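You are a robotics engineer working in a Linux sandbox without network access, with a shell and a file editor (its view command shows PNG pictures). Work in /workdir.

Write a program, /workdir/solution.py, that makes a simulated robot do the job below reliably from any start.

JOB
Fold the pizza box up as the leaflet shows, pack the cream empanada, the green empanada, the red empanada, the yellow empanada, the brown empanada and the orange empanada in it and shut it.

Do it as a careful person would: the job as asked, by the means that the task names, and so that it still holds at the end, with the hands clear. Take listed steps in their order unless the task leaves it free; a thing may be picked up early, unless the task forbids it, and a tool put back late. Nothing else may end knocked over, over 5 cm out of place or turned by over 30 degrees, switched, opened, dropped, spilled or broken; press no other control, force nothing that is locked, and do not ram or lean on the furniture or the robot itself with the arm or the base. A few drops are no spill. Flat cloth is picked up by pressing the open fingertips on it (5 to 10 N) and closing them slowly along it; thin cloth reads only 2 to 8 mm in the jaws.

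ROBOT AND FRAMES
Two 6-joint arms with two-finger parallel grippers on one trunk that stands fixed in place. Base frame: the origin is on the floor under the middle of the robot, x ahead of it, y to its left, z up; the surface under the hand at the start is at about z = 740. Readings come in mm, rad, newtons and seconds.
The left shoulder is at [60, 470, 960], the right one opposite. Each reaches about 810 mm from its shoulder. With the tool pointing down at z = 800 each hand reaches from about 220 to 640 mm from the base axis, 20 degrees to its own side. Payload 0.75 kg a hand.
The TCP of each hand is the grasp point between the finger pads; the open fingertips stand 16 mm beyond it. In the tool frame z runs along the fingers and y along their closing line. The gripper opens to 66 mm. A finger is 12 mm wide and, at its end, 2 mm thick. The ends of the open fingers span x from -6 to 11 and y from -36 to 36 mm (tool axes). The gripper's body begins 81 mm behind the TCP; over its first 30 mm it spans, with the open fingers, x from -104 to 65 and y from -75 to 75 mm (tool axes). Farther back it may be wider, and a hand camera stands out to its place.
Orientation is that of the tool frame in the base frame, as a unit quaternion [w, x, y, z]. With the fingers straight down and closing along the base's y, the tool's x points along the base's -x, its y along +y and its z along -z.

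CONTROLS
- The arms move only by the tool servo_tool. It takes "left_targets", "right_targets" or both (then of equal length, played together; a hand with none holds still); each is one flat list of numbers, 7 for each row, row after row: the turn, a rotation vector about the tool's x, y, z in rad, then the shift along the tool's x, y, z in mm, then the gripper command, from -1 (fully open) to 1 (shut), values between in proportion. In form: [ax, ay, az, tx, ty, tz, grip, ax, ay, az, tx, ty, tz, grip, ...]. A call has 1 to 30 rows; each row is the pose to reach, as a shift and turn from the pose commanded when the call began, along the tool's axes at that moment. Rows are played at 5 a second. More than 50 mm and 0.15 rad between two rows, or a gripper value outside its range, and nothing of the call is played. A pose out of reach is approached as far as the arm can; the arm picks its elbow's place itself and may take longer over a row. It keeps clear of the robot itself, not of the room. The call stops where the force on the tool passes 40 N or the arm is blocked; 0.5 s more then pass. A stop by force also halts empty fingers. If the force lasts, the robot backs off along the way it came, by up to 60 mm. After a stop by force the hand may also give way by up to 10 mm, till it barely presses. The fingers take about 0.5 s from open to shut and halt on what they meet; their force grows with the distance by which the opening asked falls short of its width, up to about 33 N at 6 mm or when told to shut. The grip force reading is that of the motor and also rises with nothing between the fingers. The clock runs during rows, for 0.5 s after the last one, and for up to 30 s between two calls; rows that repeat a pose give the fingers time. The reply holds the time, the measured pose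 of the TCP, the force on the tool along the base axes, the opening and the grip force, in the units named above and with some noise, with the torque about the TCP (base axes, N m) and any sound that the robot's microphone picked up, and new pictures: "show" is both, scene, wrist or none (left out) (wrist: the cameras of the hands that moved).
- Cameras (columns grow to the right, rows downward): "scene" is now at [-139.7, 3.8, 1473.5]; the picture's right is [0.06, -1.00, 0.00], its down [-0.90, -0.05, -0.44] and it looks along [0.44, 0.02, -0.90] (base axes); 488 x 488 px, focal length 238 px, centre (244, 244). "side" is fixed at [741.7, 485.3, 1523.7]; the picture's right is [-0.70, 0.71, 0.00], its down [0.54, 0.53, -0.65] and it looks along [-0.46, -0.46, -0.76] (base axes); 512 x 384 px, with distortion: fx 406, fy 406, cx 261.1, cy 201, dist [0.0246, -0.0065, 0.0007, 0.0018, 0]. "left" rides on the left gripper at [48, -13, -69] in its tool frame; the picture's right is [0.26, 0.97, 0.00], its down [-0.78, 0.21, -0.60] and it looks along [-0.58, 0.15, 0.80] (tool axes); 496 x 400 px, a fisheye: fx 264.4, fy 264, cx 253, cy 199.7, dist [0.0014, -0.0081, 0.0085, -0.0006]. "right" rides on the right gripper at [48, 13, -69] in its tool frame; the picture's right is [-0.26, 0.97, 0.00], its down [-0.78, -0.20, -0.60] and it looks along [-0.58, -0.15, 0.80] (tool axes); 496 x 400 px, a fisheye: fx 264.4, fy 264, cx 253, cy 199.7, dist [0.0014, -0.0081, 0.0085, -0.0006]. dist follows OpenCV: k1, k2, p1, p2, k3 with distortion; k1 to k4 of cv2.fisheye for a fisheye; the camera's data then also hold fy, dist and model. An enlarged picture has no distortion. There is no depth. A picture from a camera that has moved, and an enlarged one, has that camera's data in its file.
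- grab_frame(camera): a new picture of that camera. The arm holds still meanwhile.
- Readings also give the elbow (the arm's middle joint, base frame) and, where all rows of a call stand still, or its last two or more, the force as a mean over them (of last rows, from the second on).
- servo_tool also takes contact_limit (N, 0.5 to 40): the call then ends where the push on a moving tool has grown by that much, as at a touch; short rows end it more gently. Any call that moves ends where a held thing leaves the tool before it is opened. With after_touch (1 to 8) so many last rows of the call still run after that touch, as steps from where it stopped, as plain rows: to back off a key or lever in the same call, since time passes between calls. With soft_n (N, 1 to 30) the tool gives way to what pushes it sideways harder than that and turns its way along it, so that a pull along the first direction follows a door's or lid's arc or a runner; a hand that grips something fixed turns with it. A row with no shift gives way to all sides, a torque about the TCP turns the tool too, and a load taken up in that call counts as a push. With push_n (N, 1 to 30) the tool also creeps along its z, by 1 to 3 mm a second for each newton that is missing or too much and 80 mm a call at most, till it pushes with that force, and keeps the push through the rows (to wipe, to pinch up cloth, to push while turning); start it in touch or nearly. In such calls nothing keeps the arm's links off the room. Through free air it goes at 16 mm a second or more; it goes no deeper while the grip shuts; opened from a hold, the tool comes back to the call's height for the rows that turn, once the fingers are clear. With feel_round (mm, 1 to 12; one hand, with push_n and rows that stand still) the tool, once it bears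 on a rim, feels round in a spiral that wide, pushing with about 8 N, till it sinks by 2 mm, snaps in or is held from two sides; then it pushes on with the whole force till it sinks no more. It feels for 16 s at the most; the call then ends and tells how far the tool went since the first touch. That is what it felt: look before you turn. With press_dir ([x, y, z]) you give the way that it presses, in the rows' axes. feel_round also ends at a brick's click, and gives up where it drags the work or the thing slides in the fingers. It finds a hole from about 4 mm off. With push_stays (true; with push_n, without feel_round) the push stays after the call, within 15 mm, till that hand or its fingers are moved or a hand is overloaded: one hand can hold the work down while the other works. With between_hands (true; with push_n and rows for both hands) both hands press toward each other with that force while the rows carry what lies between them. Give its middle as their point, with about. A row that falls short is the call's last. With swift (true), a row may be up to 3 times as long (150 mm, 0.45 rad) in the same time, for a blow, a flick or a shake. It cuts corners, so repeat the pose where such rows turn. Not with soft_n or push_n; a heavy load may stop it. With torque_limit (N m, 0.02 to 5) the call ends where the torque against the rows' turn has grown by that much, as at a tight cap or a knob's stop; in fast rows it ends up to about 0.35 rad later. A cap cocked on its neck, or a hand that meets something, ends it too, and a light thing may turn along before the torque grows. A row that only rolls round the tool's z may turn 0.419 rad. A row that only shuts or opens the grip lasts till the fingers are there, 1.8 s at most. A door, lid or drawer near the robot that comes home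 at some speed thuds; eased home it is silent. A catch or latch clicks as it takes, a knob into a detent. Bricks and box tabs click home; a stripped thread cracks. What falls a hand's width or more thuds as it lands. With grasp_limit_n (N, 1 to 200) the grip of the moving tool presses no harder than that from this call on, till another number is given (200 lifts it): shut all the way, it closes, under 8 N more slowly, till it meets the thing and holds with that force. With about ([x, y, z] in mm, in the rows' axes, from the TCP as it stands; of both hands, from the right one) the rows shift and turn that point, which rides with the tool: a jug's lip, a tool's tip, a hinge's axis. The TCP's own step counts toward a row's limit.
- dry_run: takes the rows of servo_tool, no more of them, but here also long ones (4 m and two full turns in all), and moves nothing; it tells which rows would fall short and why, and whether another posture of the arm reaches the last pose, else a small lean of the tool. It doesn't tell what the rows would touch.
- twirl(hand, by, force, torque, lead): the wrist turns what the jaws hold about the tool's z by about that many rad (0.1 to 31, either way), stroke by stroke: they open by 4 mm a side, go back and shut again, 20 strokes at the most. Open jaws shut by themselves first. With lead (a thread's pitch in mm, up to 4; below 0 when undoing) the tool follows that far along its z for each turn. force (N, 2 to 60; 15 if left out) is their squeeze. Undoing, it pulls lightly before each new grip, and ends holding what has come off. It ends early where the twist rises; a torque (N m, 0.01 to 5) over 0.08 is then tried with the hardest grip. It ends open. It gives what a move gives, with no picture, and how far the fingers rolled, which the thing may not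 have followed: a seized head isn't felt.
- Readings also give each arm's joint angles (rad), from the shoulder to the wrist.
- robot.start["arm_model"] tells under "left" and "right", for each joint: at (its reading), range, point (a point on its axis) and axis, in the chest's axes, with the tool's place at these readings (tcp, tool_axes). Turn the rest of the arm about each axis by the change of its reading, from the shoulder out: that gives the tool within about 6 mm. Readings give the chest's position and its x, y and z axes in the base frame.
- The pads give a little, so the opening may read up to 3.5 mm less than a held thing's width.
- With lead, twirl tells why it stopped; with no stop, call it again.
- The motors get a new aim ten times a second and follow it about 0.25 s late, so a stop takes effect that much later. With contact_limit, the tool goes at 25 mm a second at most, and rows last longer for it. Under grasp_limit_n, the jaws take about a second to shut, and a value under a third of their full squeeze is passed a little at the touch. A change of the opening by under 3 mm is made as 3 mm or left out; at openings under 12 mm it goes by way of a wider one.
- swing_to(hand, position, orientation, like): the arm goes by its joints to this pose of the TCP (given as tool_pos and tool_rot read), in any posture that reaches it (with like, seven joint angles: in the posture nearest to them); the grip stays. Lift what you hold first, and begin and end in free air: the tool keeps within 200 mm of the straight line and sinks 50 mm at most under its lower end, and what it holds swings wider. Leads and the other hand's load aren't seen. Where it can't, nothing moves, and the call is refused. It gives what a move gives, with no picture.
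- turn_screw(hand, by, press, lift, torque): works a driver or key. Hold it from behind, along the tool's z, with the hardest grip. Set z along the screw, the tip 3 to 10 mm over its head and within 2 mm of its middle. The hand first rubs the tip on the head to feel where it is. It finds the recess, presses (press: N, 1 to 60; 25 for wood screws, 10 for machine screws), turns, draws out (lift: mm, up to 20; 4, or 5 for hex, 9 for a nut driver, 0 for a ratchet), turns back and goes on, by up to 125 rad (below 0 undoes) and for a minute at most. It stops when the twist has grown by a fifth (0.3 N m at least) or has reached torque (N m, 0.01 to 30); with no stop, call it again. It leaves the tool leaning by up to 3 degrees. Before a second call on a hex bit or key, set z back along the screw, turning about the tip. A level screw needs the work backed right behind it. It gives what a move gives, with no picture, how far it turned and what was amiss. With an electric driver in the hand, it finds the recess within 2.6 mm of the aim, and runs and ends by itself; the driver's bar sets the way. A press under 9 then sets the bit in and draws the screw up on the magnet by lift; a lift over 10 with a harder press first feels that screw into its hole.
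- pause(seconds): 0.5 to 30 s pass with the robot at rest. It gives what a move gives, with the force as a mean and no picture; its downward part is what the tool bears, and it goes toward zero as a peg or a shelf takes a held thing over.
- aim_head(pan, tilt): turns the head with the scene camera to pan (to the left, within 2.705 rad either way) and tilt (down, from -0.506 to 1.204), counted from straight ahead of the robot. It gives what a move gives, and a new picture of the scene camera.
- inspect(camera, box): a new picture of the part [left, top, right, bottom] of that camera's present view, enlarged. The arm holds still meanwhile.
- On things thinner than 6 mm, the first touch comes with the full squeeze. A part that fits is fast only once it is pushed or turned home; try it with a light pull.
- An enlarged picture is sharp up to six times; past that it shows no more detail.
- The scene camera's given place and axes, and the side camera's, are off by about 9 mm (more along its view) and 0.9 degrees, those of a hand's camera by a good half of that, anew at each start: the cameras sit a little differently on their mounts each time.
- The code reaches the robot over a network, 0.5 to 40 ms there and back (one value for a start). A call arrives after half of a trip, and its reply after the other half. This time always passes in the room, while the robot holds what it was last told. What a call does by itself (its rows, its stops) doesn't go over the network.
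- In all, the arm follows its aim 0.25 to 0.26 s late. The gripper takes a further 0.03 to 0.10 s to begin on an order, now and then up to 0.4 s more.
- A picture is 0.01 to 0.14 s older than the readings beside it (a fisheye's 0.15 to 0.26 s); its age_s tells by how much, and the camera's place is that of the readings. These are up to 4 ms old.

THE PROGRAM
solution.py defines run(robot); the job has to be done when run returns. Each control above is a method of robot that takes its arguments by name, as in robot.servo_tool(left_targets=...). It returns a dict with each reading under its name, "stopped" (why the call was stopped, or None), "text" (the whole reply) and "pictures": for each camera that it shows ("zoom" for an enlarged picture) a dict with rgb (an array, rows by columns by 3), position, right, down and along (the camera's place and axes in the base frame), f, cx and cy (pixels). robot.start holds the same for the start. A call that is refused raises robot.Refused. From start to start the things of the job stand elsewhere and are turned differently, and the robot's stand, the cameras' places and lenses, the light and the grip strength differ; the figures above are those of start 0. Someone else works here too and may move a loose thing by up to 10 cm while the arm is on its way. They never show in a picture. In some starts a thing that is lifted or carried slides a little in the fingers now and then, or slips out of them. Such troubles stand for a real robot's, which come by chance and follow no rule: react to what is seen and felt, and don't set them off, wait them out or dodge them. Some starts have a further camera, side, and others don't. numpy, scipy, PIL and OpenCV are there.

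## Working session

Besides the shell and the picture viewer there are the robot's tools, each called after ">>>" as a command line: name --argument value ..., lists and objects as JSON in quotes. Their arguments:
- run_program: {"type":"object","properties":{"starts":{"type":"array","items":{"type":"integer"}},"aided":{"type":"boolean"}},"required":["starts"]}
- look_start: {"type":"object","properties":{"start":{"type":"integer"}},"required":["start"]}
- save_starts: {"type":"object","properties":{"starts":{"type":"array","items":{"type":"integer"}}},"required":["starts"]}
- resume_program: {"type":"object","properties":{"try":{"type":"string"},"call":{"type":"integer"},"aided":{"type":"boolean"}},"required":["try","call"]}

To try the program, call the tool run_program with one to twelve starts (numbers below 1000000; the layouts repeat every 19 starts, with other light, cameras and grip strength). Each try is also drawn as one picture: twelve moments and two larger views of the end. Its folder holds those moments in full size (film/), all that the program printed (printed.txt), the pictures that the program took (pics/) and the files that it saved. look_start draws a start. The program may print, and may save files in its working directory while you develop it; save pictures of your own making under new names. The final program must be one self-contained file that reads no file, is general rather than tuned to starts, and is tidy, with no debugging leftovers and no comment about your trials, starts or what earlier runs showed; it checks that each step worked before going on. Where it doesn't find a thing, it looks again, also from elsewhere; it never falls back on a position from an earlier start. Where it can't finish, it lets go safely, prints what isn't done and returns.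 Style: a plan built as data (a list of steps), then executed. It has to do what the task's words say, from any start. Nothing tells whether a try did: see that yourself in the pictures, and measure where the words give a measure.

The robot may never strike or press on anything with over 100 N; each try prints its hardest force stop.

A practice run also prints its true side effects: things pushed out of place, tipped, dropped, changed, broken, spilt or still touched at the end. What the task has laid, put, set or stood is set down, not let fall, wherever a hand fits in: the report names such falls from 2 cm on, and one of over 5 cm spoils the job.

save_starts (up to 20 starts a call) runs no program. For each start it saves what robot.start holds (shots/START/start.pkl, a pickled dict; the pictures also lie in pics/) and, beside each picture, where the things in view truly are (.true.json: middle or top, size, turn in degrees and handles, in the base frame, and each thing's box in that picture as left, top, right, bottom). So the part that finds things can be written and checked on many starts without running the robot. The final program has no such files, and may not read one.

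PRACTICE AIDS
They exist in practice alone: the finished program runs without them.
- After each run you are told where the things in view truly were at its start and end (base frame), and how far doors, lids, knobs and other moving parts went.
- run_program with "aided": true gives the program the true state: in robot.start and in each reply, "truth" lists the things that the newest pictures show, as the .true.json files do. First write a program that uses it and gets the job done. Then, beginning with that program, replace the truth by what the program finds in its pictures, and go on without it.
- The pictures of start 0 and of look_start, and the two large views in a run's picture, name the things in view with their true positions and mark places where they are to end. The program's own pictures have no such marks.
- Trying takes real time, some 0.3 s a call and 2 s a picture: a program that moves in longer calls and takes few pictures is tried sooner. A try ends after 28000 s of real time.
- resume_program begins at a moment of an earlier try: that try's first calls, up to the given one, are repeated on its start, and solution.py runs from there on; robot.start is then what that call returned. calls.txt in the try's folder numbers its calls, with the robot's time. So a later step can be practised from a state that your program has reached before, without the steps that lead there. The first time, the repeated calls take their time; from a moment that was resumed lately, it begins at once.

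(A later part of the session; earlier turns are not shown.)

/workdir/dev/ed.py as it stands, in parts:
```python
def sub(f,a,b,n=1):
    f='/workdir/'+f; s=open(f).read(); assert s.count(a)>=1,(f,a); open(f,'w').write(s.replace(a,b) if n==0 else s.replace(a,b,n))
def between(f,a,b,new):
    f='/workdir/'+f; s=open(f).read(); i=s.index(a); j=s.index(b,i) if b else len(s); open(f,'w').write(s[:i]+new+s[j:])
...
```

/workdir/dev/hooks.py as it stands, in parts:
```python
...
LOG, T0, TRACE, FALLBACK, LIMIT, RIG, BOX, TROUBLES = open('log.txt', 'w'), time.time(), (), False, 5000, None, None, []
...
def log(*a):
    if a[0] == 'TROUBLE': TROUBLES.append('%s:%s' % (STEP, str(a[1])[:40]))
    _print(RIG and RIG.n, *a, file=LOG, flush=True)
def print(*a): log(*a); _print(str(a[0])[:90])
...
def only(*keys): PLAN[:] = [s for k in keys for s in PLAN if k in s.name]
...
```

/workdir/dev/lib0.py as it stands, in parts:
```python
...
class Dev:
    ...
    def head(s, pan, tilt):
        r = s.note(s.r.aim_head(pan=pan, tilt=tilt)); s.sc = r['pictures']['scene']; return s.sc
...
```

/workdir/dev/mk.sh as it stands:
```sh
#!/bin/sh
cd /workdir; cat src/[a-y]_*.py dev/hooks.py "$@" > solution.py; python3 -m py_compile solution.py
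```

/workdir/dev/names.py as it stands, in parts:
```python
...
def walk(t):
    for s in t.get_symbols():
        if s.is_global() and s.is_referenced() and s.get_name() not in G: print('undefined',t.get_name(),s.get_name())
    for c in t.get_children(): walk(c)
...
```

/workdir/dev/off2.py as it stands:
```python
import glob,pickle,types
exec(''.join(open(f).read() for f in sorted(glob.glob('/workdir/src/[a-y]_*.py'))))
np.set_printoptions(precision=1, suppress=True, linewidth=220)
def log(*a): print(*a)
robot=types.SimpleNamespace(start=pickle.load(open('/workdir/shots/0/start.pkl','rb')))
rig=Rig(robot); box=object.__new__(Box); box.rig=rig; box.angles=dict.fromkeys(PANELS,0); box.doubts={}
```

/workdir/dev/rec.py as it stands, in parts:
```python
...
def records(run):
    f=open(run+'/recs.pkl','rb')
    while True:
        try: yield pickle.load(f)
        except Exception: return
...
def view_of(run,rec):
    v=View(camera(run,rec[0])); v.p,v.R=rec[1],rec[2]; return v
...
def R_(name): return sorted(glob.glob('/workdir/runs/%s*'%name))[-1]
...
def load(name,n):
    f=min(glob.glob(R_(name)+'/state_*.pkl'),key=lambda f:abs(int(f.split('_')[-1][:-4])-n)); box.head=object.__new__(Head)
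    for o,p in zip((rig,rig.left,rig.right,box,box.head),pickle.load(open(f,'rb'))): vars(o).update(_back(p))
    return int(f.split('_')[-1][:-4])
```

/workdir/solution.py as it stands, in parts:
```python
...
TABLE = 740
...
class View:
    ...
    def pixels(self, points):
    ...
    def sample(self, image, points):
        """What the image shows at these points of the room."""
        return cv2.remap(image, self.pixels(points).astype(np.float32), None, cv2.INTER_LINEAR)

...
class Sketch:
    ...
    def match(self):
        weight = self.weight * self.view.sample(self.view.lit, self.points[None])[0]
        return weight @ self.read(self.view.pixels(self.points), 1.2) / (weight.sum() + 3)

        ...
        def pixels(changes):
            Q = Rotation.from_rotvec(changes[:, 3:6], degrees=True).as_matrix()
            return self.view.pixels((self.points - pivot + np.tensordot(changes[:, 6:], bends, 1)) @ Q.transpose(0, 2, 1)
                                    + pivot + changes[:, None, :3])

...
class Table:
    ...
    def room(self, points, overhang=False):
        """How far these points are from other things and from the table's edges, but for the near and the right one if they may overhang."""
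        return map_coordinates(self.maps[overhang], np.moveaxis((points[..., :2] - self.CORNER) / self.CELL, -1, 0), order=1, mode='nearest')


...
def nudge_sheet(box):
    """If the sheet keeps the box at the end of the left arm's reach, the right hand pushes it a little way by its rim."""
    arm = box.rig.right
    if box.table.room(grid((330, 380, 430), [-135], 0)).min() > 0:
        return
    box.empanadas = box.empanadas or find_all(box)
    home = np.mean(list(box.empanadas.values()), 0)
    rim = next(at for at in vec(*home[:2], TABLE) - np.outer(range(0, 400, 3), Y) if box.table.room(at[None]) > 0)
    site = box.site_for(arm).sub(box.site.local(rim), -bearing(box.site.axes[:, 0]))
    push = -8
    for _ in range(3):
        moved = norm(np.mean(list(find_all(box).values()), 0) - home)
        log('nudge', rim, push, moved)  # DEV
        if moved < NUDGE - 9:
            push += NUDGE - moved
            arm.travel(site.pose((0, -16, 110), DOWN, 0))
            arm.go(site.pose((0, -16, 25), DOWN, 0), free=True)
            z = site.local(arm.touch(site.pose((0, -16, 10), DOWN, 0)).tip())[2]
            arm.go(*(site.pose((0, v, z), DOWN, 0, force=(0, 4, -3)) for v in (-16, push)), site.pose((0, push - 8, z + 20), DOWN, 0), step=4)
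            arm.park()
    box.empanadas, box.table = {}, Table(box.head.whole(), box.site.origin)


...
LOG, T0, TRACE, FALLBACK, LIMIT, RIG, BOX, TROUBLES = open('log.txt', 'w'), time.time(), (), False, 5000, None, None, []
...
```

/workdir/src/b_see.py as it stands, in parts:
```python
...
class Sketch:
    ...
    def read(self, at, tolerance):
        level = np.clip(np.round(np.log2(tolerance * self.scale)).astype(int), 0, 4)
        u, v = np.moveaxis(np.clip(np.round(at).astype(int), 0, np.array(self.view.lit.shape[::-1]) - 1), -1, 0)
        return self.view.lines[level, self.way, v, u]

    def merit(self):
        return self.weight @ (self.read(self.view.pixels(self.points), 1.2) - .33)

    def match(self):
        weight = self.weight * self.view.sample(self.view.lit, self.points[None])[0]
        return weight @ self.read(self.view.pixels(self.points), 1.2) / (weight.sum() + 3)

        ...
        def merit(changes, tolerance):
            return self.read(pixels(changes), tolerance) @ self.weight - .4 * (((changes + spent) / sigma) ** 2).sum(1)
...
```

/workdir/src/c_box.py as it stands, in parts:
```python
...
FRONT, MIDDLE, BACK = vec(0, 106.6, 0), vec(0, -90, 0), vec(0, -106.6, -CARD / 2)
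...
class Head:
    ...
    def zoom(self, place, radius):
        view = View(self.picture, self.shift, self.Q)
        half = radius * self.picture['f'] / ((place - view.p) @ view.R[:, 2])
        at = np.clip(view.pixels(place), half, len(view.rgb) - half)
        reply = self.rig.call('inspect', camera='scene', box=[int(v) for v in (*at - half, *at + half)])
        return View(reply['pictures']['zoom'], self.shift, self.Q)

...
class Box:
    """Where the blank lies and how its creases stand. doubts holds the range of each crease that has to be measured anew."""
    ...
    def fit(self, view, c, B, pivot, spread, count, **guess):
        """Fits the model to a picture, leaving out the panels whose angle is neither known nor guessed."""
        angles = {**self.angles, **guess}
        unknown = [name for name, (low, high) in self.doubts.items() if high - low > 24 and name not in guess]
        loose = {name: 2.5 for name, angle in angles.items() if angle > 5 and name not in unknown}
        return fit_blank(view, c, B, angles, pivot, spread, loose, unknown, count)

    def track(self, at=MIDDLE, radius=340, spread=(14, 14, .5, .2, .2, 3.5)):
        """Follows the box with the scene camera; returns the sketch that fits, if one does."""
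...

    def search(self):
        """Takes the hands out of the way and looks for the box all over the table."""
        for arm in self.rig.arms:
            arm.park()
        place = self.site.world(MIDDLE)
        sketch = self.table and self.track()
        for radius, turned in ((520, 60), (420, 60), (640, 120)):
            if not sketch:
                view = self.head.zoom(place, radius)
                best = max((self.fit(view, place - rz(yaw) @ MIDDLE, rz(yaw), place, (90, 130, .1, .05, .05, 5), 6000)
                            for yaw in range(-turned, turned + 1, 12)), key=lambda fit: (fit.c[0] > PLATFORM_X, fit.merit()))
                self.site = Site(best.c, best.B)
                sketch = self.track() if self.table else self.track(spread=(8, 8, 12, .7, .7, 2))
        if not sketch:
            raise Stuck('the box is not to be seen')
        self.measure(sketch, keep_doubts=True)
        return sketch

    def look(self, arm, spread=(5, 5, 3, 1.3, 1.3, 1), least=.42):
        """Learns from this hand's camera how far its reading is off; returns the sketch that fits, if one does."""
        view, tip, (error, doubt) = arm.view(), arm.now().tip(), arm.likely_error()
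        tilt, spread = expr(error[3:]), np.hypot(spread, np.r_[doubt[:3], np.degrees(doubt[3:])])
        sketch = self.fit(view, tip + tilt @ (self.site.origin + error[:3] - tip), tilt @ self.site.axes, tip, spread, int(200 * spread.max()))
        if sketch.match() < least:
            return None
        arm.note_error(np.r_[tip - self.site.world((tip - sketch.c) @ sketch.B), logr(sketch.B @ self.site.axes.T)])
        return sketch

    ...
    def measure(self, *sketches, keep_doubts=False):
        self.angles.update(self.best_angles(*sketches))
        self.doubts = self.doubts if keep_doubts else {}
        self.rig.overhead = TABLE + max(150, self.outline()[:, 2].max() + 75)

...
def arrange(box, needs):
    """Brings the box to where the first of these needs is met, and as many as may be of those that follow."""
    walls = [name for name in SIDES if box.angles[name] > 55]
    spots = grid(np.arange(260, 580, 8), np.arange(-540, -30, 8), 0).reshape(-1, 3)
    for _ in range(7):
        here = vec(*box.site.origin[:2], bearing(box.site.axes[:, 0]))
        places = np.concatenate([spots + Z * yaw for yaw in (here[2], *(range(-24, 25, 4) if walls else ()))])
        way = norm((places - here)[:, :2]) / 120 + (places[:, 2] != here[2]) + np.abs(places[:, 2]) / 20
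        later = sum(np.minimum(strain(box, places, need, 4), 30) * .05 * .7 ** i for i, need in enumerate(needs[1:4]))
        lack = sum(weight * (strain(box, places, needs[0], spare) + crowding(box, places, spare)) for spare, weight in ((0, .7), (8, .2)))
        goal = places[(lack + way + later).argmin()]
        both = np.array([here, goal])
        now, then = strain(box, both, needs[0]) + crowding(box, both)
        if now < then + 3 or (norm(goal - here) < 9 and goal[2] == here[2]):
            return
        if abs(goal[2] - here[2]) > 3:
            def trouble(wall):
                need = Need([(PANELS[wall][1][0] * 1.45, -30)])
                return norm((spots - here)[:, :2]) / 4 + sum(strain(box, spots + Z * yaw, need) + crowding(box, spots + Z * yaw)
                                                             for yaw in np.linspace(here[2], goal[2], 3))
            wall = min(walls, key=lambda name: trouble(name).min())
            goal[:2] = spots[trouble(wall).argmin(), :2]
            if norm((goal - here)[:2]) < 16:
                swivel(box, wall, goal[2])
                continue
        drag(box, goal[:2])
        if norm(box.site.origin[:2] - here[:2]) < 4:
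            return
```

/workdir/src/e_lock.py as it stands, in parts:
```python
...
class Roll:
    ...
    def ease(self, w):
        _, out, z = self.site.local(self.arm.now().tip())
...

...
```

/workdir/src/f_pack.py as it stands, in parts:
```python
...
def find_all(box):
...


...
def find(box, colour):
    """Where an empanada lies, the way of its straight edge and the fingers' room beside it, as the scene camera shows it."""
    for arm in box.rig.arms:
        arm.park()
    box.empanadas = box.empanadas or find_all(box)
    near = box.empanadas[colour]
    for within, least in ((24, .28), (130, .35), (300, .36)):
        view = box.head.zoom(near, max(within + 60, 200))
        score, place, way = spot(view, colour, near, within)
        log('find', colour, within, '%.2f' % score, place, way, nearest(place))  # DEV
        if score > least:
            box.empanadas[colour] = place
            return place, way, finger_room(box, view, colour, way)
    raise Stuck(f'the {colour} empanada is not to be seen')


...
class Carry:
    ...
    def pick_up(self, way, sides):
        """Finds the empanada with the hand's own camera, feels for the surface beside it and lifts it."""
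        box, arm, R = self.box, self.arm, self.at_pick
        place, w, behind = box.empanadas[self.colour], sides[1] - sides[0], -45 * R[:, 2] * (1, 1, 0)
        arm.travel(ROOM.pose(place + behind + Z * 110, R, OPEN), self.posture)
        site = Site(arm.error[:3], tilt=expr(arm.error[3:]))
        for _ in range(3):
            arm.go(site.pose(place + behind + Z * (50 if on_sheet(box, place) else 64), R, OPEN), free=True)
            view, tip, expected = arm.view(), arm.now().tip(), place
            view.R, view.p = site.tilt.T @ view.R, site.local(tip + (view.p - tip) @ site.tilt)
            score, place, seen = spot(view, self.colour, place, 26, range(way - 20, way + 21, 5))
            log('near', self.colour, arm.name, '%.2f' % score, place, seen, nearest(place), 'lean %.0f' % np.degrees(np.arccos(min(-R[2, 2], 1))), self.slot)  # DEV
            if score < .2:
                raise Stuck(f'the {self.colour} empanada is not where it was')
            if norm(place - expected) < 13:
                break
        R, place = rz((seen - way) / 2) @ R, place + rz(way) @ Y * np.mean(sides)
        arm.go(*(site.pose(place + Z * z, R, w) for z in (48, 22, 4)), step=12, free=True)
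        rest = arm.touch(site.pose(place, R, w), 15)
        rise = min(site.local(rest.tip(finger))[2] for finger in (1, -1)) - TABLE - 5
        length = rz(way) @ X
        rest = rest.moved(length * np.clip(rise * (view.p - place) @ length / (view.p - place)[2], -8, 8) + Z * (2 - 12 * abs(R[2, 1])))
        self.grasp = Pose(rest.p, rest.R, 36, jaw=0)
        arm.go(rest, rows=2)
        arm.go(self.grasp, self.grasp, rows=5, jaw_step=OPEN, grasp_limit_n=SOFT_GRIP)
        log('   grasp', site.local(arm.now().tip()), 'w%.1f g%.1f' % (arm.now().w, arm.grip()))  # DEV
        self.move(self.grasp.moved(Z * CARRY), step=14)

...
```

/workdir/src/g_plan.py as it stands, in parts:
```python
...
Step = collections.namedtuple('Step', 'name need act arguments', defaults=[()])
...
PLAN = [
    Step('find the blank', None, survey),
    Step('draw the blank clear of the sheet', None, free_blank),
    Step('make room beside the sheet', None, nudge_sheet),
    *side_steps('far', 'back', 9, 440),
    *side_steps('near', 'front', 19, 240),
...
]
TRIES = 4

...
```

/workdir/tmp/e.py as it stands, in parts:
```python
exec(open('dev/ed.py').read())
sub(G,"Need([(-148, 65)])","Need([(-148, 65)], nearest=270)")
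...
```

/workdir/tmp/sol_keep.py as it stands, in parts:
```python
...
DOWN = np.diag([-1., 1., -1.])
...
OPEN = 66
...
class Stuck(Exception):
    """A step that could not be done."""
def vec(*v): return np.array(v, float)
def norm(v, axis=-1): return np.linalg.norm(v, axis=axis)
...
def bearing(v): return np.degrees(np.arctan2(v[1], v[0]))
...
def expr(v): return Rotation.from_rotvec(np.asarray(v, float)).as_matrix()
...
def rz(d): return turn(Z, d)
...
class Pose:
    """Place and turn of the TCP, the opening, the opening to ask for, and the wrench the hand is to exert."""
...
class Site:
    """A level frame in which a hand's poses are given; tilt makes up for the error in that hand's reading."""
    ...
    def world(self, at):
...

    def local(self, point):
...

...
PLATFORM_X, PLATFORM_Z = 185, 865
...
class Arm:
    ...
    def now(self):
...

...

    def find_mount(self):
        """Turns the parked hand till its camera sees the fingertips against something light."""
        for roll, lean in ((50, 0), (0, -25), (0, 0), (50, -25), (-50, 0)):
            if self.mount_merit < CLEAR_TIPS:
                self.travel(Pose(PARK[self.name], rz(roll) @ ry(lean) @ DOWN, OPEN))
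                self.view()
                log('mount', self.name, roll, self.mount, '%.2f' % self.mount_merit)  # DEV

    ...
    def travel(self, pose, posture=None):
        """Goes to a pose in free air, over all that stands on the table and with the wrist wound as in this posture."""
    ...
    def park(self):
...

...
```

```bash
cd /workdir; cat > tmp/gw.py <<'EOF'
import glob,re,collections
rows=[]
for f in sorted(glob.glob('runs/1[3-6][0-9]_*/log.txt')):
    L=open(f).read().split('\n')
    for i,l in enumerate(L):
        m=re.search(r'grasp \[.*? ([\d.]+) *\] w([\d.]+) g([\d.]+)',l)
        if m:
            nxt=next((x for x in L[i+1:] if ' set ' in x or 'TROUBLE' in x),'')
            rows.append((float(m[2]),float(m[1])-740,'slip' if 'slipped' in nxt else 'ok' if ' set ' in nxt else 'other',f.split('/')[1],l.split()[0],nxt.split()[0] if nxt else ''))
print(len(rows),collections.Counter(r[2] for r in rows))
for r in sorted(rows):
    if r[0]<32.6 or r[2]!='ok' or r[0]>39: print(r)
EOF
python3 tmp/gw.py
```

```text
419 Counter({'ok': 403, 'slip': 16})
(0.0, 3.5, 'slip', '147_start68', '946', '946')
(0.0, 12.200000000000045, 'slip', '160_start150', '909', '909')
(29.0, 19.700000000000045, 'slip', '147_start75', '965', '966')
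(29.2, 19.200000000000045, 'slip', '145_start62', '834', '835')
(29.5, 18.899999999999977, 'slip', '147_start75', '911', '912')
(30.7, 16.899999999999977, 'slip', '147_start75', '947', '948')
(30.8, 15.299999999999955, 'slip', '161_start156', '909', '910')
(31.3, 15.799999999999955, 'slip', '160_start133', '858', '859')
(31.4, 17.0, 'slip', '147_start75', '929', '930')
(31.9, 2.2999999999999545, 'ok', '159_start117', '864', '885')
(32.0, 6.100000000000023, 'ok', '160_start139', '931', '937')
(32.5, 5.2000000000000455, 'ok', '161_start156', '979', '985')
(32.5, 8.5, 'ok', '152_start95', '958', '964')
(32.5, 9.0, 'slip', '155_start117', '835', '837')
(32.8, 17.299999999999955, 'slip', '138_start40', '941', '942')
(33.8, 8.0, 'slip', '160_start137', '837', '839')
(34.4, 9.5, 'slip', '159_start117', '835', '845')
(34.8, 13.700000000000045, 'slip', '145_start62', '852', '853')
(35.1, 13.700000000000045, 'slip', '138_start44', '1119', '1121')
(35.6, 11.600000000000023, 'slip', '138_start40', '984', '986')
(39.2, 8.899999999999977, 'ok', '160_start150', '951', '957')
```

```bash
cd /workdir; cat dev/ed.py; cat dev/names.py; python3 - <<'EOF'
exec(open('dev/ed.py').read())
between(C,"    def search(self):","    def look(self, arm",'''    def views(self, place, radii):
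        """Ever wider views of a place by the scene camera, then one from above by each hand that gets there."""
        for radius in radii:
            yield self.head.zoom(place, radius)
        for arm in self.rig.arms:
            above = arm.above(Pose(place + (-90, 0, 250), DOWN, OPEN))
            if above.p[0] > PLATFORM_X and arm.ease([above])[0] > .12:
                arm.travel(above)
                view = arm.true_view()
                arm.park()
                yield view

    def search(self):
        """Takes the hands out of the way and looks for the box all over the table."""
        for arm in self.rig.arms:
            arm.park()
        place = self.site.world(MIDDLE)
        sketch, views = self.table and self.track(), self.views(place, (520, 420, 640))
        for turned in (60, 60, 120, 120, 120):
            view = not sketch and next(views, None)
            if view:
                best = max((self.fit(view, place - rz(yaw) @ MIDDLE, rz(yaw), place, (90, 130, .1, .05, .05, 5), 6000)
                            for yaw in range(-turned, turned + 1, 12)), key=lambda fit: (fit.c[0] > PLATFORM_X, fit.merit()))
                self.site = Site(best.c, best.B)
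                sketch = self.track() if self.table else self.track(spread=(8, 8, 12, .7, .7, 2))
        if not sketch:
            raise Stuck('the box is not to be seen')
        self.measure(sketch, keep_doubts=True)
        return sketch

''')
sub(C,'''    for _ in range(7):
        here = vec(*box.site.origin[:2], bearing(box.site.axes[:, 0]))''','''    for slack in range(9, 23, 2):
        here = vec(*box.site.origin[:2], bearing(box.site.axes[:, 0]))''')
sub(C,"norm(goal - here) < 9 and","norm(goal - here) < slack and")
sub(A,'''    def find_mount(self):''','''    def site(self):
        """The room's frame as this hand reads it."""
        return Site(self.error[:3], tilt=expr(self.error[3:]))

    def true_view(self):
        """A view by the hand's camera, with the error in the hand's reading taken out."""
        view, site, tip = self.view(), self.site(), self.now().tip()
        view.R, view.p = site.tilt.T @ view.R, site.local(tip + (view.p - tip) @ site.tilt)
        return view

    def find_mount(self):''')
sub(F,'''        site = Site(arm.error[:3], tilt=expr(arm.error[3:]))
''','''        site = arm.site()
''')
sub(F,'''            view, tip, expected = arm.view(), arm.now().tip(), place
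            view.R, view.p = site.tilt.T @ view.R, site.local(tip + (view.p - tip) @ site.tilt)
''','''            view, expected = arm.true_view(), place
''')
sub(F,'''    for within, least in ((24, .28), (130, .35), (300, .36)):
        view = box.head.zoom(near, max(within + 60, 200))
''','''    for view, within, least in zip(box.views(near, (200, 200, 360)), (24, 130, 300, 200, 200), (.28, .35, .36, .36, .36)):
''')
sub(F,"the fingers' room beside it, as the scene camera shows it.","the fingers' room beside it.")
sub(G,"TRIES = 4","TRIES = 6")
EOF
sed -n '/def views/,/def look/p' src/c_box.py | tail -5
```

```text
def sub(f,a,b,n=1):
    f='/workdir/'+f; s=open(f).read(); assert s.count(a)>=1,(f,a); open(f,'w').write(s.replace(a,b) if n==0 else s.replace(a,b,n))
def between(f,a,b,new):
    f='/workdir/'+f; s=open(f).read(); i=s.index(a); j=s.index(b,i) if b else len(s); open(f,'w').write(s[:i]+new+s[j:])
A,B,C,D,E,F,G,H='src/a_arm.py','src/b_see.py','src/c_box.py','src/d_fold.py','src/e_lock.py','src/f_pack.py','src/g_plan.py','dev/hooks.py'
import ast,builtins,symtable,sys
src=open('/workdir/solution.py').read(); top=symtable.symtable(src,'s','exec'); G={s.get_name() for s in top.get_symbols() if s.is_assigned() or s.is_imported() or s.is_namespace()}|set(dir(builtins))
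def walk(t):
    for s in t.get_symbols():
        if s.is_global() and s.is_referenced() and s.get_name() not in G: print('undefined',t.get_name(),s.get_name())
    for c in t.get_children(): walk(c)
walk(top)
            raise Stuck('the box is not to be seen')
        self.measure(sketch, keep_doubts=True)
        return sketch

    def look(self, arm, spread=(5, 5, 3, 1.3, 1.3, 1), least=.42):
```

```bash
cd /workdir; cat > tmp/es.py <<'EOF'
exec(open('/workdir/dev/rec.py').read())
R=R_('161_start156'); load('161_start156',400)
r=[r for r in records(R) if r[0]=='fit' and r[2][0].endswith('right')][5]
v=view_of(R,r[2]); c,B,pivot,spread,count=r[3]
for d in (300,600,1500,5000):
    try:
        k=box.fit(v,c+(d,0,d/2),B,pivot,spread,count); print(d,len(k.points),k.match(),k.merit())
    except Exception as e: print(d,'EXC',type(e),str(e)[:200])
EOF
python3 tmp/es.py
cat > dev/x2.py <<'EOF'
LIMIT=900; TRACE=()
def probe(box):
    _views = Box.views
    Box.views = lambda s, place, radii: _views(s, place, ())
    box.empanadas = find_all(box)
    for colour in ('cream', 'orange'):
        box.empanadas[colour] = box.empanadas[colour] + (15, -10, 0)
        log('found', find(box, colour))
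    box.site = box.site.sub((60, -110, 0), 25)
    box.search()
    Box.views = _views
def setup(robot):
    only('find the blank'); PLAN.append(Step('probe it now', None, probe))
EOF
sh dev/mk.sh dev/x2.py; python3 dev/names.py
```

```text
300 EXC <class 'cv2.error'> OpenCV(4.12.0) /io/opencv/modules/imgproc/src/imgwarp.cpp:1703: error: (-215:Assertion failed) !_map1.empty() in function 'remap'

600 EXC <class 'cv2.error'> OpenCV(4.12.0) /io/opencv/modules/imgproc/src/imgwarp.cpp:1703: error: (-215:Assertion failed) !_map1.empty() in function 'remap'

1500 EXC <class 'cv2.error'> OpenCV(4.12.0) /io/opencv/modules/imgproc/src/imgwarp.cpp:1703: error: (-215:Assertion failed) !_map1.empty() in function 'remap'

5000 EXC <class 'cv2.error'> OpenCV(4.12.0) /io/opencv/modules/imgproc/src/imgwarp.cpp:1703: error: (-215:Assertion failed) !_map1.empty() in function 'remap'
```

>>> run_program --starts '[156,165]' --aided true

```text
start 156: the program ran to its end; ended at 48 s after 41 calls; force stops 0; side effects: none; picture: runs/162_start156/film.png
truly, at the start (base frame, mm): pizza box middle [359.0, -200.0, 741.0], turned 179.0 degrees; empanada middle [427.0, 194.0, 754.0], turned -91.0 degrees; pizza box inside top [359.0, -201.0, 743.0], turned 179.0 degrees; empanada middle [436.0, 292.0, 754.0], turned -101.0 degrees; empanada middle [505.0, 187.0, 754.0], turned -98.0 degrees; empanada middle [514.0, 285.0, 754.0], turned -88.0 degrees; empanada middle [582.0, 179.0, 754.0], turned -90.0 degrees; empanada middle [592.0, 278.0, 754.0], turned -99.0 degrees; pizza box right front ear middle [234.0, -66.0, 741.0], turned to -0.0 degrees (shut 90.0, open 0.0); pizza box inner wall middle [360.0, -15.0, 741.0], turned to 0.0 degrees (shut 90.0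, open 0.0); pizza box wall top middle [360.0, -42.0, 741.0], turned to 0.0 degrees (shut 90.0, open 0.0); pizza box front wall middle [360.0, -69.0, 741.0], turned to -0.0 degrees (shut 90.0, open 0.0); pizza box right side middle [233.0, -199.0, 741.0], turned to 0.0 degrees (shut 90.0, open 0.0); pizza box left front ear middle [485.0, -69.0, 741.0], turned to -0.0 degrees (shut 90.0, open 0.0); baking sheet middle [508.0, 236.0, 744.0], turned -95.0 degrees; pizza box left side middle [484.0, -201.0, 741.0], turned to 0.0 degrees (shut 90.0, open 0.0)
truly, at the end (base frame, mm): pizza box middle [359.0, -200.0, 741.0], turned 179.0 degrees; empanada middle [427.0, 194.0, 754.0], turned -91.0 degrees; pizza box inside top [359.0, -201.0, 743.0], turned 179.0 degrees; empanada middle [436.0, 292.0, 754.0], turned -101.0 degrees; empanada middle [505.0, 187.0, 754.0], turned -98.0 degrees; empanada middle [514.0, 285.0, 754.0], turned -88.0 degrees; empanada middle [582.0, 179.0, 754.0], turned -90.0 degrees; empanada middle [592.0, 278.0, 754.0], turned -99.0 degrees; pizza box lid flap middle [355.0, -577.0, 741.0], turned to 0.0 degrees (shut 90.0, open 0.0); pizza box lid middle [356.0, -456.0, 741.0], turned to 0.0 degrees (shut 90.0, open 0.0); pizza box right lid wing middle [240.0, -458.0, 741.0], turned to 0.0 degrees (shut 90.0, open 0.0); baking sheet middle [508.0, 236.0, 744.0], turned -95.0 degrees; pizza box left lid wing middle [472.0, -460.0, 741.0], turned to 0.0 degrees (shut 90.0, open 0.0); pizza box back wall middle [357.0, -331.0, 741.0], turned to -0.0 degrees (shut 90.0, open 0.0); pizza box right back ear middle [232.0, -329.0, 741.0], turned to 0.0 degrees (shut 90.0, open 0.0)
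truly, parts that move: pizza box right front ear turns from 90 (shut) to 0 (open) degrees: -0 at the start, -0 to -0 on the way, -0 at the end; pizza box inner wall turns from 90 (shut) to 0 (open) degrees: 0 at the start, 0 to 0 on the way, 0 at the end; pizza box wall top turns from 90 (shut) to 0 (open) degrees: 0 at the start, 0 to 0 on the way, 0 at the end; pizza box front wall turns from 90 (shut) to 0 (open) degrees: -0 at the start, -0 to -0 on the way, -0 at the end; pizza box right side turns from 90 (shut) to 0 (open) degrees: 0 at the start, 0 to 0 on the way, 0 at the end; pizza box left front ear turns from 90 (shut) to 0 (open) degrees: -0 at the start, -0 to -0 on the way, -0 at the end; pizza box left side turns from 90 (shut) to 0 (open) degrees: 0 at the start, 0 to 0 on the way, 0 at the end; pizza box right back ear turns from 90 (shut) to 0 (open) degrees: 0 at the start, 0 to 0 on the way, 0 at the end
0 troubles

start 165: the program ran to its end; ended at 63 s after 54 calls; force stops 0; side effects: none; picture: runs/162_start165/film.png
truly, at the start (base frame, mm): pizza box middle [342.0, -364.0, 741.0], turned 163.0 degrees; empanada middle [469.0, 148.0, 754.0], turned 176.0 degrees; pizza box inside top [342.0, -365.0, 743.0], turned 163.0 degrees; empanada middle [566.0, 135.0, 754.0], turned 166.0 degrees; empanada middle [458.0, 71.0, 754.0], turned 169.0 degrees; empanada middle [556.0, 57.0, 754.0], turned 179.0 degrees; empanada middle [447.0, -6.0, 754.0], turned 177.0 degrees; empanada middle [545.0, -20.0, 754.0], turned 168.0 degrees; pizza box leaflet middle [618.0, -408.0, 873.0], turned -97.0 degrees; pizza box left front ear middle [500.0, -273.0, 741.0], turned to -0.0 degrees (shut 90.0, open 0.0); pizza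 box left side middle [462.0, -400.0, 741.0], turned to 0.0 degrees (shut 90.0, open 0.0); pizza box front wall middle [380.0, -238.0, 741.0], turned to -0.0 degrees (shut 90.0, open 0.0); pizza box wall top middle [388.0, -212.0, 741.0], turned to 0.0 degrees (shut 90.0, open 0.0); pizza box inner wall middle [395.0, -186.0, 741.0], turned to 0.0 degrees (shut 90.0, open 0.0); baking sheet middle [507.0, 66.0, 744.0], turned 172.0 degrees; pizza box left back ear middle [425.0, -524.0, 741.0], turned to 0.0 degrees (shut 90.0, open 0.0)
truly, at the end (base frame, mm): pizza box middle [342.0, -364.0, 741.0], turned 163.0 degrees; empanada middle [469.0, 148.0, 754.0], turned 176.0 degrees; pizza box inside top [342.0, -365.0, 743.0], turned 163.0 degrees; empanada middle [566.0, 135.0, 754.0], turned 166.0 degrees; empanada middle [458.0, 71.0, 754.0], turned 169.0 degrees; empanada middle [556.0, 57.0, 754.0], turned 179.0 degrees; empanada middle [447.0, -6.0, 754.0], turned 177.0 degrees; empanada middle [545.0, -20.0, 754.0], turned 168.0 degrees; pizza box lid middle [268.0, -609.0, 741.0], turned to 0.0 degrees (shut 90.0, open 0.0); pizza box left lid wing middle [378.0, -646.0, 741.0], turned to 0.0 degrees (shut 90.0, open 0.0); right succulent trough middle [485.0, 535.0, 798.0], turned -90.0 degrees; pizza box lid flap middle [233.0, -725.0, 741.0], turned to 0.0 degrees (shut 90.0, open 0.0); pizza box back wall middle [304.0, -489.0, 741.0], turned to -0.0 degrees (shut 90.0, open 0.0); pizza box right lid wing middle [156.0, -579.0, 741.0], turned to 0.0 degrees (shut 90.0, open 0.0); pizza box left back ear middle [425.0, -524.0, 741.0], turned to 0.0 degrees (shut 90.0, open 0.0); pizza box right back ear middle [184.0, -452.0, 741.0], turned to 0.0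 degrees (shut 90.0, open 0.0)
truly, parts that move: pizza box left front ear turns from 90 (shut) to 0 (open) degrees: -0 at the start, -0 to -0 on the way, -0 at the end; pizza box left side turns from 90 (shut) to 0 (open) degrees: 0 at the start, 0 to 0 on the way, 0 at the end; pizza box front wall turns from 90 (shut) to 0 (open) degrees: -0 at the start, -0 to -0 on the way, -0 at the end; pizza box wall top turns from 90 (shut) to 0 (open) degrees: 0 at the start, 0 to 0 on the way, 0 at the end; pizza box inner wall turns from 90 (shut) to 0 (open) degrees: 0 at the start, 0 to 0 on the way, 0 at the end; pizza box left back ear turns from 90 (shut) to 0 (open) degrees: 0 at the start, 0 to 0 on the way, 0 at the end; pizza box lid turns from 90 (shut) to 0 (open) degrees: 0 at the start, 0 to 0 on the way, 0 at the end; pizza box left lid wing turns from 90 (shut) to 0 (open) degrees: 0 at the start, 0 to 0 on the way, 0 at the end
0 troubles
```

```bash
cd /workdir; tail -n 14 runs/162_start156/log.txt | cut -c1-200; tail -n 14 runs/162_start165/log.txt | cut -c1-200
```

```text
2 STEP find the blank  sim 1 real 2 [359 -200 -1 t0]
7    track 0.69  [ 357. -200.] -0 err [-1.6 -0.2] 0.8
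10 mount left 50 [ 1.  -5.8  2. ] 0.52
13    track 0.62  [ 359. -201.] -0 err [ 0.4 -1.2] 0.8
15    look right 0.63  [ 0.4 -3.5 -0.5] [-3.6 -2.5  2.4]
18 STEP probe it now  sim 24 real 29 [359 -200 -1 t0]
26 find cream 24 0.49 [415. 174. 750.] 265 true-[12. 20.  4.] yaw 269 tilt 0
26 found (array([415., 174., 750.]), 265, [np.int64(-31), np.int64(31)])
32 find orange 24 0.59 [583. 258. 750.] 265 true-[ 9. 20.  4.] yaw 261 tilt 0
32 found (array([583., 258., 750.]), 265, [np.int64(-31), np.int64(31)])
33    track 0.06 WEAK [ 419. -315.] 25 err [  60.5 -114.9] 25.8
40    track 0.69  [ 360. -204.] -0 err [ 0.8 -4.5] 0.8
41 END sim 44 real 56 [359 -200 -1 t0]
14 mount left 0 [0. 0. 0.] 0.20
17 mount left 0 [ 0.  -0.2  0.2] 0.33
21 mount left 50 [ 0.  -0.2  0.2] 0.33
25 mount left -50 [ 0.  -0.2  0.2] 0.33
28    track 0.63  [ 339. -377.] -17 err [ -3.3 -13. ] 0.0
30    look right 0.60  [ 1.6 10.1  0.7] [-1.1 -0.2 -1.1]
33 STEP probe it now  sim 39 real 44 [342 -364 -17 t0]
41 find cream 24 0.77 [487. 152. 750.] 175 true-[-18.  -4.   4.] yaw 176 tilt 0
41 found (array([487., 152., 750.]), 175, [np.int64(-31), np.int64(31)])
47 find orange 24 0.66 [547. -24. 750.] 165 true-[-2.  4.  4.] yaw 168 tilt 0
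47 found (array([547., -24., 750.]), 165, [np.int64(-29), np.int64(31)])
48    track 0.11 WEAK [ 366. -490.] 8 err [  23.5 -125.7] 25.0
53    track 0.67  [ 340. -367.] -17 err [-1.8 -2.9] -0.2
54 END sim 58 real 72 [342 -364 -17 t0]
```

```bash
cd /workdir; python3 - <<'EOF'
exec(open('dev/ed.py').read())
sub(B,'''        weight = self.weight * self.view.sample(self.view.lit, self.points[None])[0]
        return weight @ self.read(self.view.pixels(self.points), 1.2) / (weight.sum() + 3)''','''        at = self.view.pixels(self.points)
        weight = self.weight * map_coordinates(self.view.lit, at.T[::-1], order=1)
        return weight @ self.read(at, 1.2) / (weight.sum() + 3)''')
sub(F,'''    rim = next(at for at in vec(*home[:2], TABLE) - np.outer(range(0, 400, 3), Y) if box.table.room(at[None]) > 0)
''','''    line = vec(*home[:2], TABLE) - np.outer(range(0, 400, 3), Y)
    rim = line[np.argmax(box.table.room(line) > 0)]
''')
EOF
sed -i 's/for d in (300,/for d in (0,300,/' tmp/es.py; python3 tmp/es.py
cat > dev/final.sh <<'EOF'
#!/bin/sh
cd /workdir; cat src/[a-y]_*.py | grep -v '# DEV$' > solution.py; python3 -m py_compile solution.py; python3 dev/names.py; grep -n "DEV\|log(\|RIG\|truth" solution.py; wc -l solution.py
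python3 - <<'PY'
import ast,re
src=open('/workdir/solution.py').read(); tree=ast.parse(src)
for f in ast.walk(tree):
    if isinstance(f,ast.FunctionDef):
        st={n.id for n in ast.walk(f) if isinstance(n,ast.Name) and isinstance(n.ctx,ast.Store)}|{a.arg for a in f.args.args}
        ld={n.id for n in ast.walk(f) if isinstance(n,ast.Name) and isinstance(n.ctx,ast.Load)}
        if st-ld-{'_','self'}: print('unused in',f.name,st-ld-{'_','self'})
        if len(re.findall(r'\b'+f.name+r'\b',src))<2: print('never called',f.name)
for n in tree.body:
    if isinstance(n,ast.Assign):
        for t in ast.walk(n.targets[0]):
            if isinstance(t,ast.Name) and len(re.findall(r'\b'+t.id+r'\b',src))<2: print('unused const',t.id)
st={n.attr for n in ast.walk(tree) if isinstance(n,ast.Attribute) and isinstance(n.ctx,ast.Store)}; ld={n.attr for n in ast.walk(tree) if isinstance(n,ast.Attribute) and isinstance(n.ctx,ast.Load)}
print('unused attrs',st-ld, 'longest line',max(map(len,src.split('\n'))))
PY
EOF
sh dev/final.sh
```

```text
0 183 0.4857968765909753 14.990062131474224
300 0 0.0 0.0
600 0 0.0 0.0
1500 0 0.0 0.0
5000 0 0.0 0.0
450:        self.log = np.log(self.rgb.astype(np.float32) + 16)
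620:    CORNER, CELL, NEAR_STRIP, RIGHT_STRIP = vec(0, -1200), 5, 290, -620
630:                     for part in (bare, bare | (places[..., 0] < self.NEAR_STRIP) | (places[..., 1] < self.RIGHT_STRIP))]
2020 solution.py
never called wrap
unused in path {'angle'}
unused attrs set() longest line 155
```

```bash
cd /workdir; sed -i '/^def wrap(d)/d' src/a_arm.py; grep -n "wrap" dev/hooks.py src/*.py; sh dev/final.sh | tail -3; cp -r src old/src14; cp solution.py old/final14.py
```

```text
2019 solution.py
unused in path {'angle'}
unused attrs set() longest line 155
```

>>> run_program --starts '[171,172,173,174,177,179,181,183,184,185,186,188]'

```text
start 171: the program ran to its end; ended at 1985 s after 1325 calls; force stops 1, the hardest at 43 N; side effects: none; picture: runs/163_start171/film.png
truly, at the start (base frame, mm): pizza box middle [362.0, -110.0, 741.0], turned 172.0 degrees; empanada middle [316.0, 323.0, 754.0], turned -170.0 degrees; pizza box inside top [362.0, -112.0, 743.0], turned 172.0 degrees; empanada middle [414.0, 334.0, 754.0], turned -180.0 degrees; empanada middle [324.0, 246.0, 754.0], turned -177.0 degrees; empanada middle [422.0, 256.0, 754.0], turned -167.0 degrees; empanada middle [332.0, 168.0, 754.0], turned -169.0 degrees; empanada middle [430.0, 178.0, 754.0], turned -178.0 degrees; pizza box right side middle [238.0, -92.0, 741.0], turned to 0.0 degrees (shut 90.0, open 0.0); pizza box right front ear middle [256.0, 39.0, 741.0], turned to -0.0 degrees (shut 90.0, open 0.0); pizza box front wall middle [380.0, 19.0, 741.0], turned to -0.0 degrees (shut 90.0, open 0.0); pizza box wall top middle [384.0, 47.0, 741.0], turned to 0.0 degrees (shut 90.0, open 0.0); pizza box inner wall middle [388.0, 73.0, 741.0],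 turned to 0.0 degrees (shut 90.0, open 0.0); pizza box right back ear middle [219.0, -221.0, 741.0], turned to 0.0 degrees (shut 90.0, open 0.0); pizza box back wall middle [344.0, -239.0, 741.0], turned to -0.0 degrees (shut 90.0, open 0.0); baking sheet middle [373.0, 252.0, 744.0], turned -174.0 degrees
truly, at the end (base frame, mm): pizza box middle [346.0, -52.0, 741.0], turned -176.0 degrees; empanada middle [404.0, -99.0, 753.0], turned -89.0 degrees; pizza box inside top [346.0, -53.0, 743.0], turned -176.0 degrees; empanada middle [301.0, -101.0, 753.0], turned 94.0 degrees; empanada middle [351.0, -106.0, 753.0], turned 98.0 degrees; empanada middle [390.0, -3.0, 753.0], turned -86.0 degrees; empanada middle [342.0, -5.0, 753.0], turned -88.0 degrees; empanada middle [292.0, -17.0, 753.0], turned -88.0 degrees; baking sheet middle [373.0, 257.0, 744.0], turned -176.0 degrees; right succulent trough middle [485.0, 685.0, 798.0], turned -90.0 degrees; pizza box wall top middle [340.0, 52.0, 790.0], turned to 78.8 degrees (shut 90.0, open 0.0); pizza box front wall middle [339.0, 55.0, 766.0], turned to 89.5 degrees (shut 90.0, open 0.0); pizza box inner wall middle [340.0, 48.0, 767.0], turned to 100.2 degrees (shut 90.0, open 0.0); pizza box left front ear middle [412.0, 56.0, 766.0], turned to 89.6 degrees (shut 90.0, open 0.0); pizza box lid flap middle [340.0, 43.0, 763.0], turned to 85.4 degrees (shut 90.0, open 0.0); pizza box right front ear middle [268.0, 47.0, 765.0], turned to 89.6 degrees (shut 90.0, open 0.0)
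truly, parts that move: pizza box right side turns from 90 (shut) to 0 (open) degrees: 0 at the start, -0.1 to 146.1 on the way, 90.8 at the end; pizza box right front ear turns from 90 (shut) to 0 (open) degrees: -0 at the start, -23.8 to 147.8 on the way, 89.6 at the end; pizza box front wall turns from 90 (shut) to 0 (open) degrees: -0 at the start, -5.2 to 92 on the way, 89.5 at the end; pizza box wall top turns from 90 (shut) to 0 (open) degrees: 0 at the start, -0.2 to 79.7 on the way, 78.8 at the end; pizza box inner wall turns from 90 (shut) to 0 (open) degrees: 0 at the start, 0 to 132.6 on the way, 100.2 at the end; pizza box right back ear turns from 90 (shut) to 0 (open) degrees: 0 at the start, -23.5 to 172 on the way, 89.5 at the end; pizza box back wall turns from 90 (shut) to 0 (open) degrees: -0 at the start, -3.6 to 90.5 on the way, 87.5 at the end; pizza box left side turns from 90 (shut) to 0 (open) degrees: 0 at the start, -0.1 to 148.3 on the way, 89.6 at the end

start 172: the program ran to its end; ended at 1591 s after 1043 calls; force stops 0; side effects: none; picture: runs/163_start172/film.png
truly, at the start (base frame, mm): pizza box middle [413.0, -269.0, 741.0], turned 144.0 degrees; empanada middle [526.0, 206.0, 754.0], turned 76.0 degrees; pizza box inside top [412.0, -270.0, 743.0], turned 144.0 degrees; empanada middle [495.0, 112.0, 754.0], turned 66.0 degrees; empanada middle [453.0, 231.0, 754.0], turned 69.0 degrees; empanada middle [421.0, 137.0, 754.0], turned 79.0 degrees; empanada middle [378.0, 255.0, 754.0], turned 77.0 degrees; empanada middle [347.0, 161.0, 754.0], turned 68.0 degrees; pizza box right front ear middle [390.0, -88.0, 741.0], turned to 0.0 degrees (shut 90.0, open 0.0); pizza box right side middle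 [311.0, -194.0, 741.0], turned to 0.0 degrees (shut 90.0, open 0.0); pizza box front wall middle [490.0, -163.0, 741.0], turned to -0.0 degrees (shut 90.0, open 0.0); pizza box wall top middle [506.0, -141.0, 741.0], turned to -0.0 degrees (shut 90.0, open 0.0); pizza box inner wall middle [522.0, -119.0, 741.0], turned to 0.0 degrees (shut 90.0, open 0.0); pizza box right back ear middle [234.0, -299.0, 741.0], turned to 0.0 degrees (shut 90.0, open 0.0); baking sheet middle [438.0, 183.0, 744.0], turned 72.0 degrees; pizza box back wall middle [335.0, -374.0, 741.0], turned to -0.0 degrees (shut 90.0, open 0.0)
truly, at the end (base frame, mm): pizza box middle [345.0, -62.0, 741.0], turned -172.0 degrees; empanada middle [408.0, -101.0, 753.0], turned 97.0 degrees; pizza box inside top [346.0, -64.0, 743.0], turned -172.0 degrees; empanada middle [305.0, -115.0, 753.0], turned 98.0 degrees; empanada middle [353.0, -109.0, 753.0], turned -83.0 degrees; empanada middle [392.0, -12.0, 753.0], turned -80.0 degrees; empanada middle [340.0, -19.0, 753.0], turned 99.0 degrees; empanada middle [292.0, -29.0, 753.0], turned 100.0 degrees; baking sheet middle [438.0, 183.0, 744.0], turned 72.0 degrees; right succulent trough middle [585.0, 635.0, 798.0], turned -90.0 degrees; pizza box wall top middle [331.0, 40.0, 790.0], turned to 82.3 degrees (shut 90.0, open 0.0); pizza box front wall middle [331.0, 44.0, 766.0], turned to 89.5 degrees (shut 90.0, open 0.0); pizza box left front ear middle [403.0, 50.0, 766.0], turned to 89.6 degrees (shut 90.0, open 0.0); pizza box inner wall middle [332.0, 37.0, 767.0], turned to 96.8 degrees (shut 90.0, open 0.0); pizza box lid flap middle [332.0, 32.0, 763.0], turned to 85.4 degrees (shut 90.0, open 0.0)
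truly, parts that move: pizza box right front ear turns from 90 (shut) to 0 (open) degrees: 0 at the start, -56.1 to 143.4 on the way, 89.6 at the end; pizza box right side turns from 90 (shut) to 0 (open) degrees: 0 at the start, -0.1 to 154.3 on the way, 89.6 at the end; pizza box front wall turns from 90 (shut) to 0 (open) degrees: -0 at the start, -8 to 90.9 on the way, 89.5 at the end; pizza box wall top turns from 90 (shut) to 0 (open) degrees: -0 at the start, -0.6 to 82.9 on the way, 82.3 at the end; pizza box inner wall turns from 90 (shut) to 0 (open) degrees: 0 at the start, 0 to 137.3 on the way, 96.8 at the end; pizza box right back ear turns from 90 (shut) to 0 (open) degrees: 0 at the start, -56.1 to 172 on the way, 89.4 at the end; pizza box back wall turns from 90 (shut) to 0 (open) degrees: -0 at the start, -1.7 to 90.6 on the way, 87.5 at the end; pizza box left lid wing turns from 90 (shut) to 0 (open) degrees: 0 at the start, 0 to 158.3 on the way, 91.8 at the end

start 173: the program ran to its end; ended at 1675 s after 1113 calls; force stops 0; side effects: none; picture: runs/163_start173/film.png
truly, at the start (base frame, mm): pizza box middle [469.0, -434.0, 741.0], turned -177.0 degrees; empanada middle [375.0, 42.0, 754.0], turned -64.0 degrees; pizza box inside top [469.0, -436.0, 743.0], turned -177.0 degrees; empanada middle [338.0, 133.0, 754.0], turned -74.0 degrees; empanada middle [447.0, 71.0, 754.0], turned -71.0 degrees; empanada middle [411.0, 162.0, 754.0], turned -61.0 degrees; empanada middle [520.0, 100.0, 754.0], turned -63.0 degrees; empanada middle [483.0, 191.0, 754.0], turned -72.0 degrees; baking sheet middle [428.0, 116.0, 744.0], turned -68.0 degrees; pizza box inner wall middle [458.0, -249.0, 741.0], turned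 to 0.0 degrees (shut 90.0, open 0.0); pizza box wall top middle [459.0, -276.0, 741.0], turned to 0.0 degrees (shut 90.0, open 0.0); pizza box front wall middle [461.0, -304.0, 741.0], turned to -0.0 degrees (shut 90.0, open 0.0); pizza box right front ear middle [335.0, -309.0, 741.0], turned to -0.0 degrees (shut 90.0, open 0.0); pizza box left front ear middle [586.0, -295.0, 741.0], turned to -0.0 degrees (shut 90.0, open 0.0); pizza box right side middle [343.0, -442.0, 741.0], turned to 0.0 degrees (shut 90.0, open 0.0); pizza box left side middle [594.0, -427.0, 741.0], turned to 0.0 degrees (shut 90.0, open 0.0)
truly, at the end (base frame, mm): pizza box middle [342.0, -146.0, 741.0], turned -178.0 degrees; empanada middle [399.0, -197.0, 753.0], turned -87.0 degrees; pizza box inside top [342.0, -147.0, 743.0], turned -178.0 degrees; empanada middle [300.0, -189.0, 753.0], turned -79.0 degrees; empanada middle [349.0, -179.0, 753.0], turned -73.0 degrees; empanada middle [394.0, -104.0, 753.0], turned -88.0 degrees; empanada middle [340.0, -102.0, 753.0], turned -87.0 degrees; empanada middle [291.0, -109.0, 753.0], turned -86.0 degrees; right succulent trough middle [535.0, 485.0, 798.0], turned -90.0 degrees; baking sheet middle [428.0, 123.0, 744.0], turned -70.0 degrees
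truly, parts that move: pizza box inner wall turns from 90 (shut) to 0 (open) degrees: 0 at the start, 0 to 134.9 on the way, 97.5 at the end; pizza box wall top turns from 90 (shut) to 0 (open) degrees: 0 at the start, -0.3 to 85.4 on the way, 81.6 at the end; pizza box front wall turns from 90 (shut) to 0 (open) degrees: -0 at the start, -5.9 to 90.6 on the way, 89.5 at the end; pizza box right front ear turns from 90 (shut) to 0 (open) degrees: -0 at the start, -39.1 to 141.5 on the way, 89.6 at the end; pizza box left front ear turns from 90 (shut) to 0 (open) degrees: -0 at the start, -58.4 to 141.3 on the way, 89.6 at the end; pizza box right side turns from 90 (shut) to 0 (open) degrees: 0 at the start, -0.1 to 151 on the way, 90.5 at the end; pizza box left side turns from 90 (shut) to 0 (open) degrees: 0 at the start, 0 to 154.7 on the way, 89.6 at the end; pizza box right back ear turns from 90 (shut) to 0 (open) degrees: 0 at the start, -39.5 to 172 on the way, 89.5 at the end

start 174: the program ran to its end; ended at 1610 s after 1032 calls; force stops 0; side effects: none; picture: runs/163_start174/film.png
truly, at the start (base frame, mm): pizza box middle [418.0, -178.0, 742.0], turned -171.0 degrees; empanada middle [518.0, 296.0, 754.0], turned -158.0 degrees; pizza box inside top [419.0, -180.0, 743.0], turned -171.0 degrees; empanada middle [612.0, 326.0, 754.0], turned -168.0 degrees; empanada middle [542.0, 222.0, 754.0], turned -165.0 degrees; empanada middle [636.0, 252.0, 754.0], turned -155.0 degrees; empanada middle [566.0, 147.0, 754.0], turned -157.0 degrees; empanada middle [659.0, 178.0, 754.0], turned -166.0 degrees; baking sheet middle [588.0, 238.0, 744.0], turned -162.0 degrees; pizza box right front ear middle [274.0, -66.0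, 742.0], turned to -0.0 degrees (shut 90.0, open 0.0); pizza box right side middle [294.0, -197.0, 742.0], turned to -0.0 degrees (shut 90.0, open 0.0); pizza box front wall middle [399.0, -49.0, 742.0], turned to -0.0 degrees (shut 90.0, open 0.0); pizza box wall top middle [395.0, -22.0, 742.0], turned to 0.0 degrees (shut 90.0, open 0.0); pizza box inner wall middle [390.0, 5.0, 742.0], turned to 0.0 degrees (shut 90.0, open 0.0); pizza box right back ear middle [314.0, -326.0, 742.0], turned to -0.0 degrees (shut 90.0, open 0.0); pizza box left front ear middle [522.0, -28.0, 742.0], turned to -0.0 degrees (shut 90.0, open 0.0)
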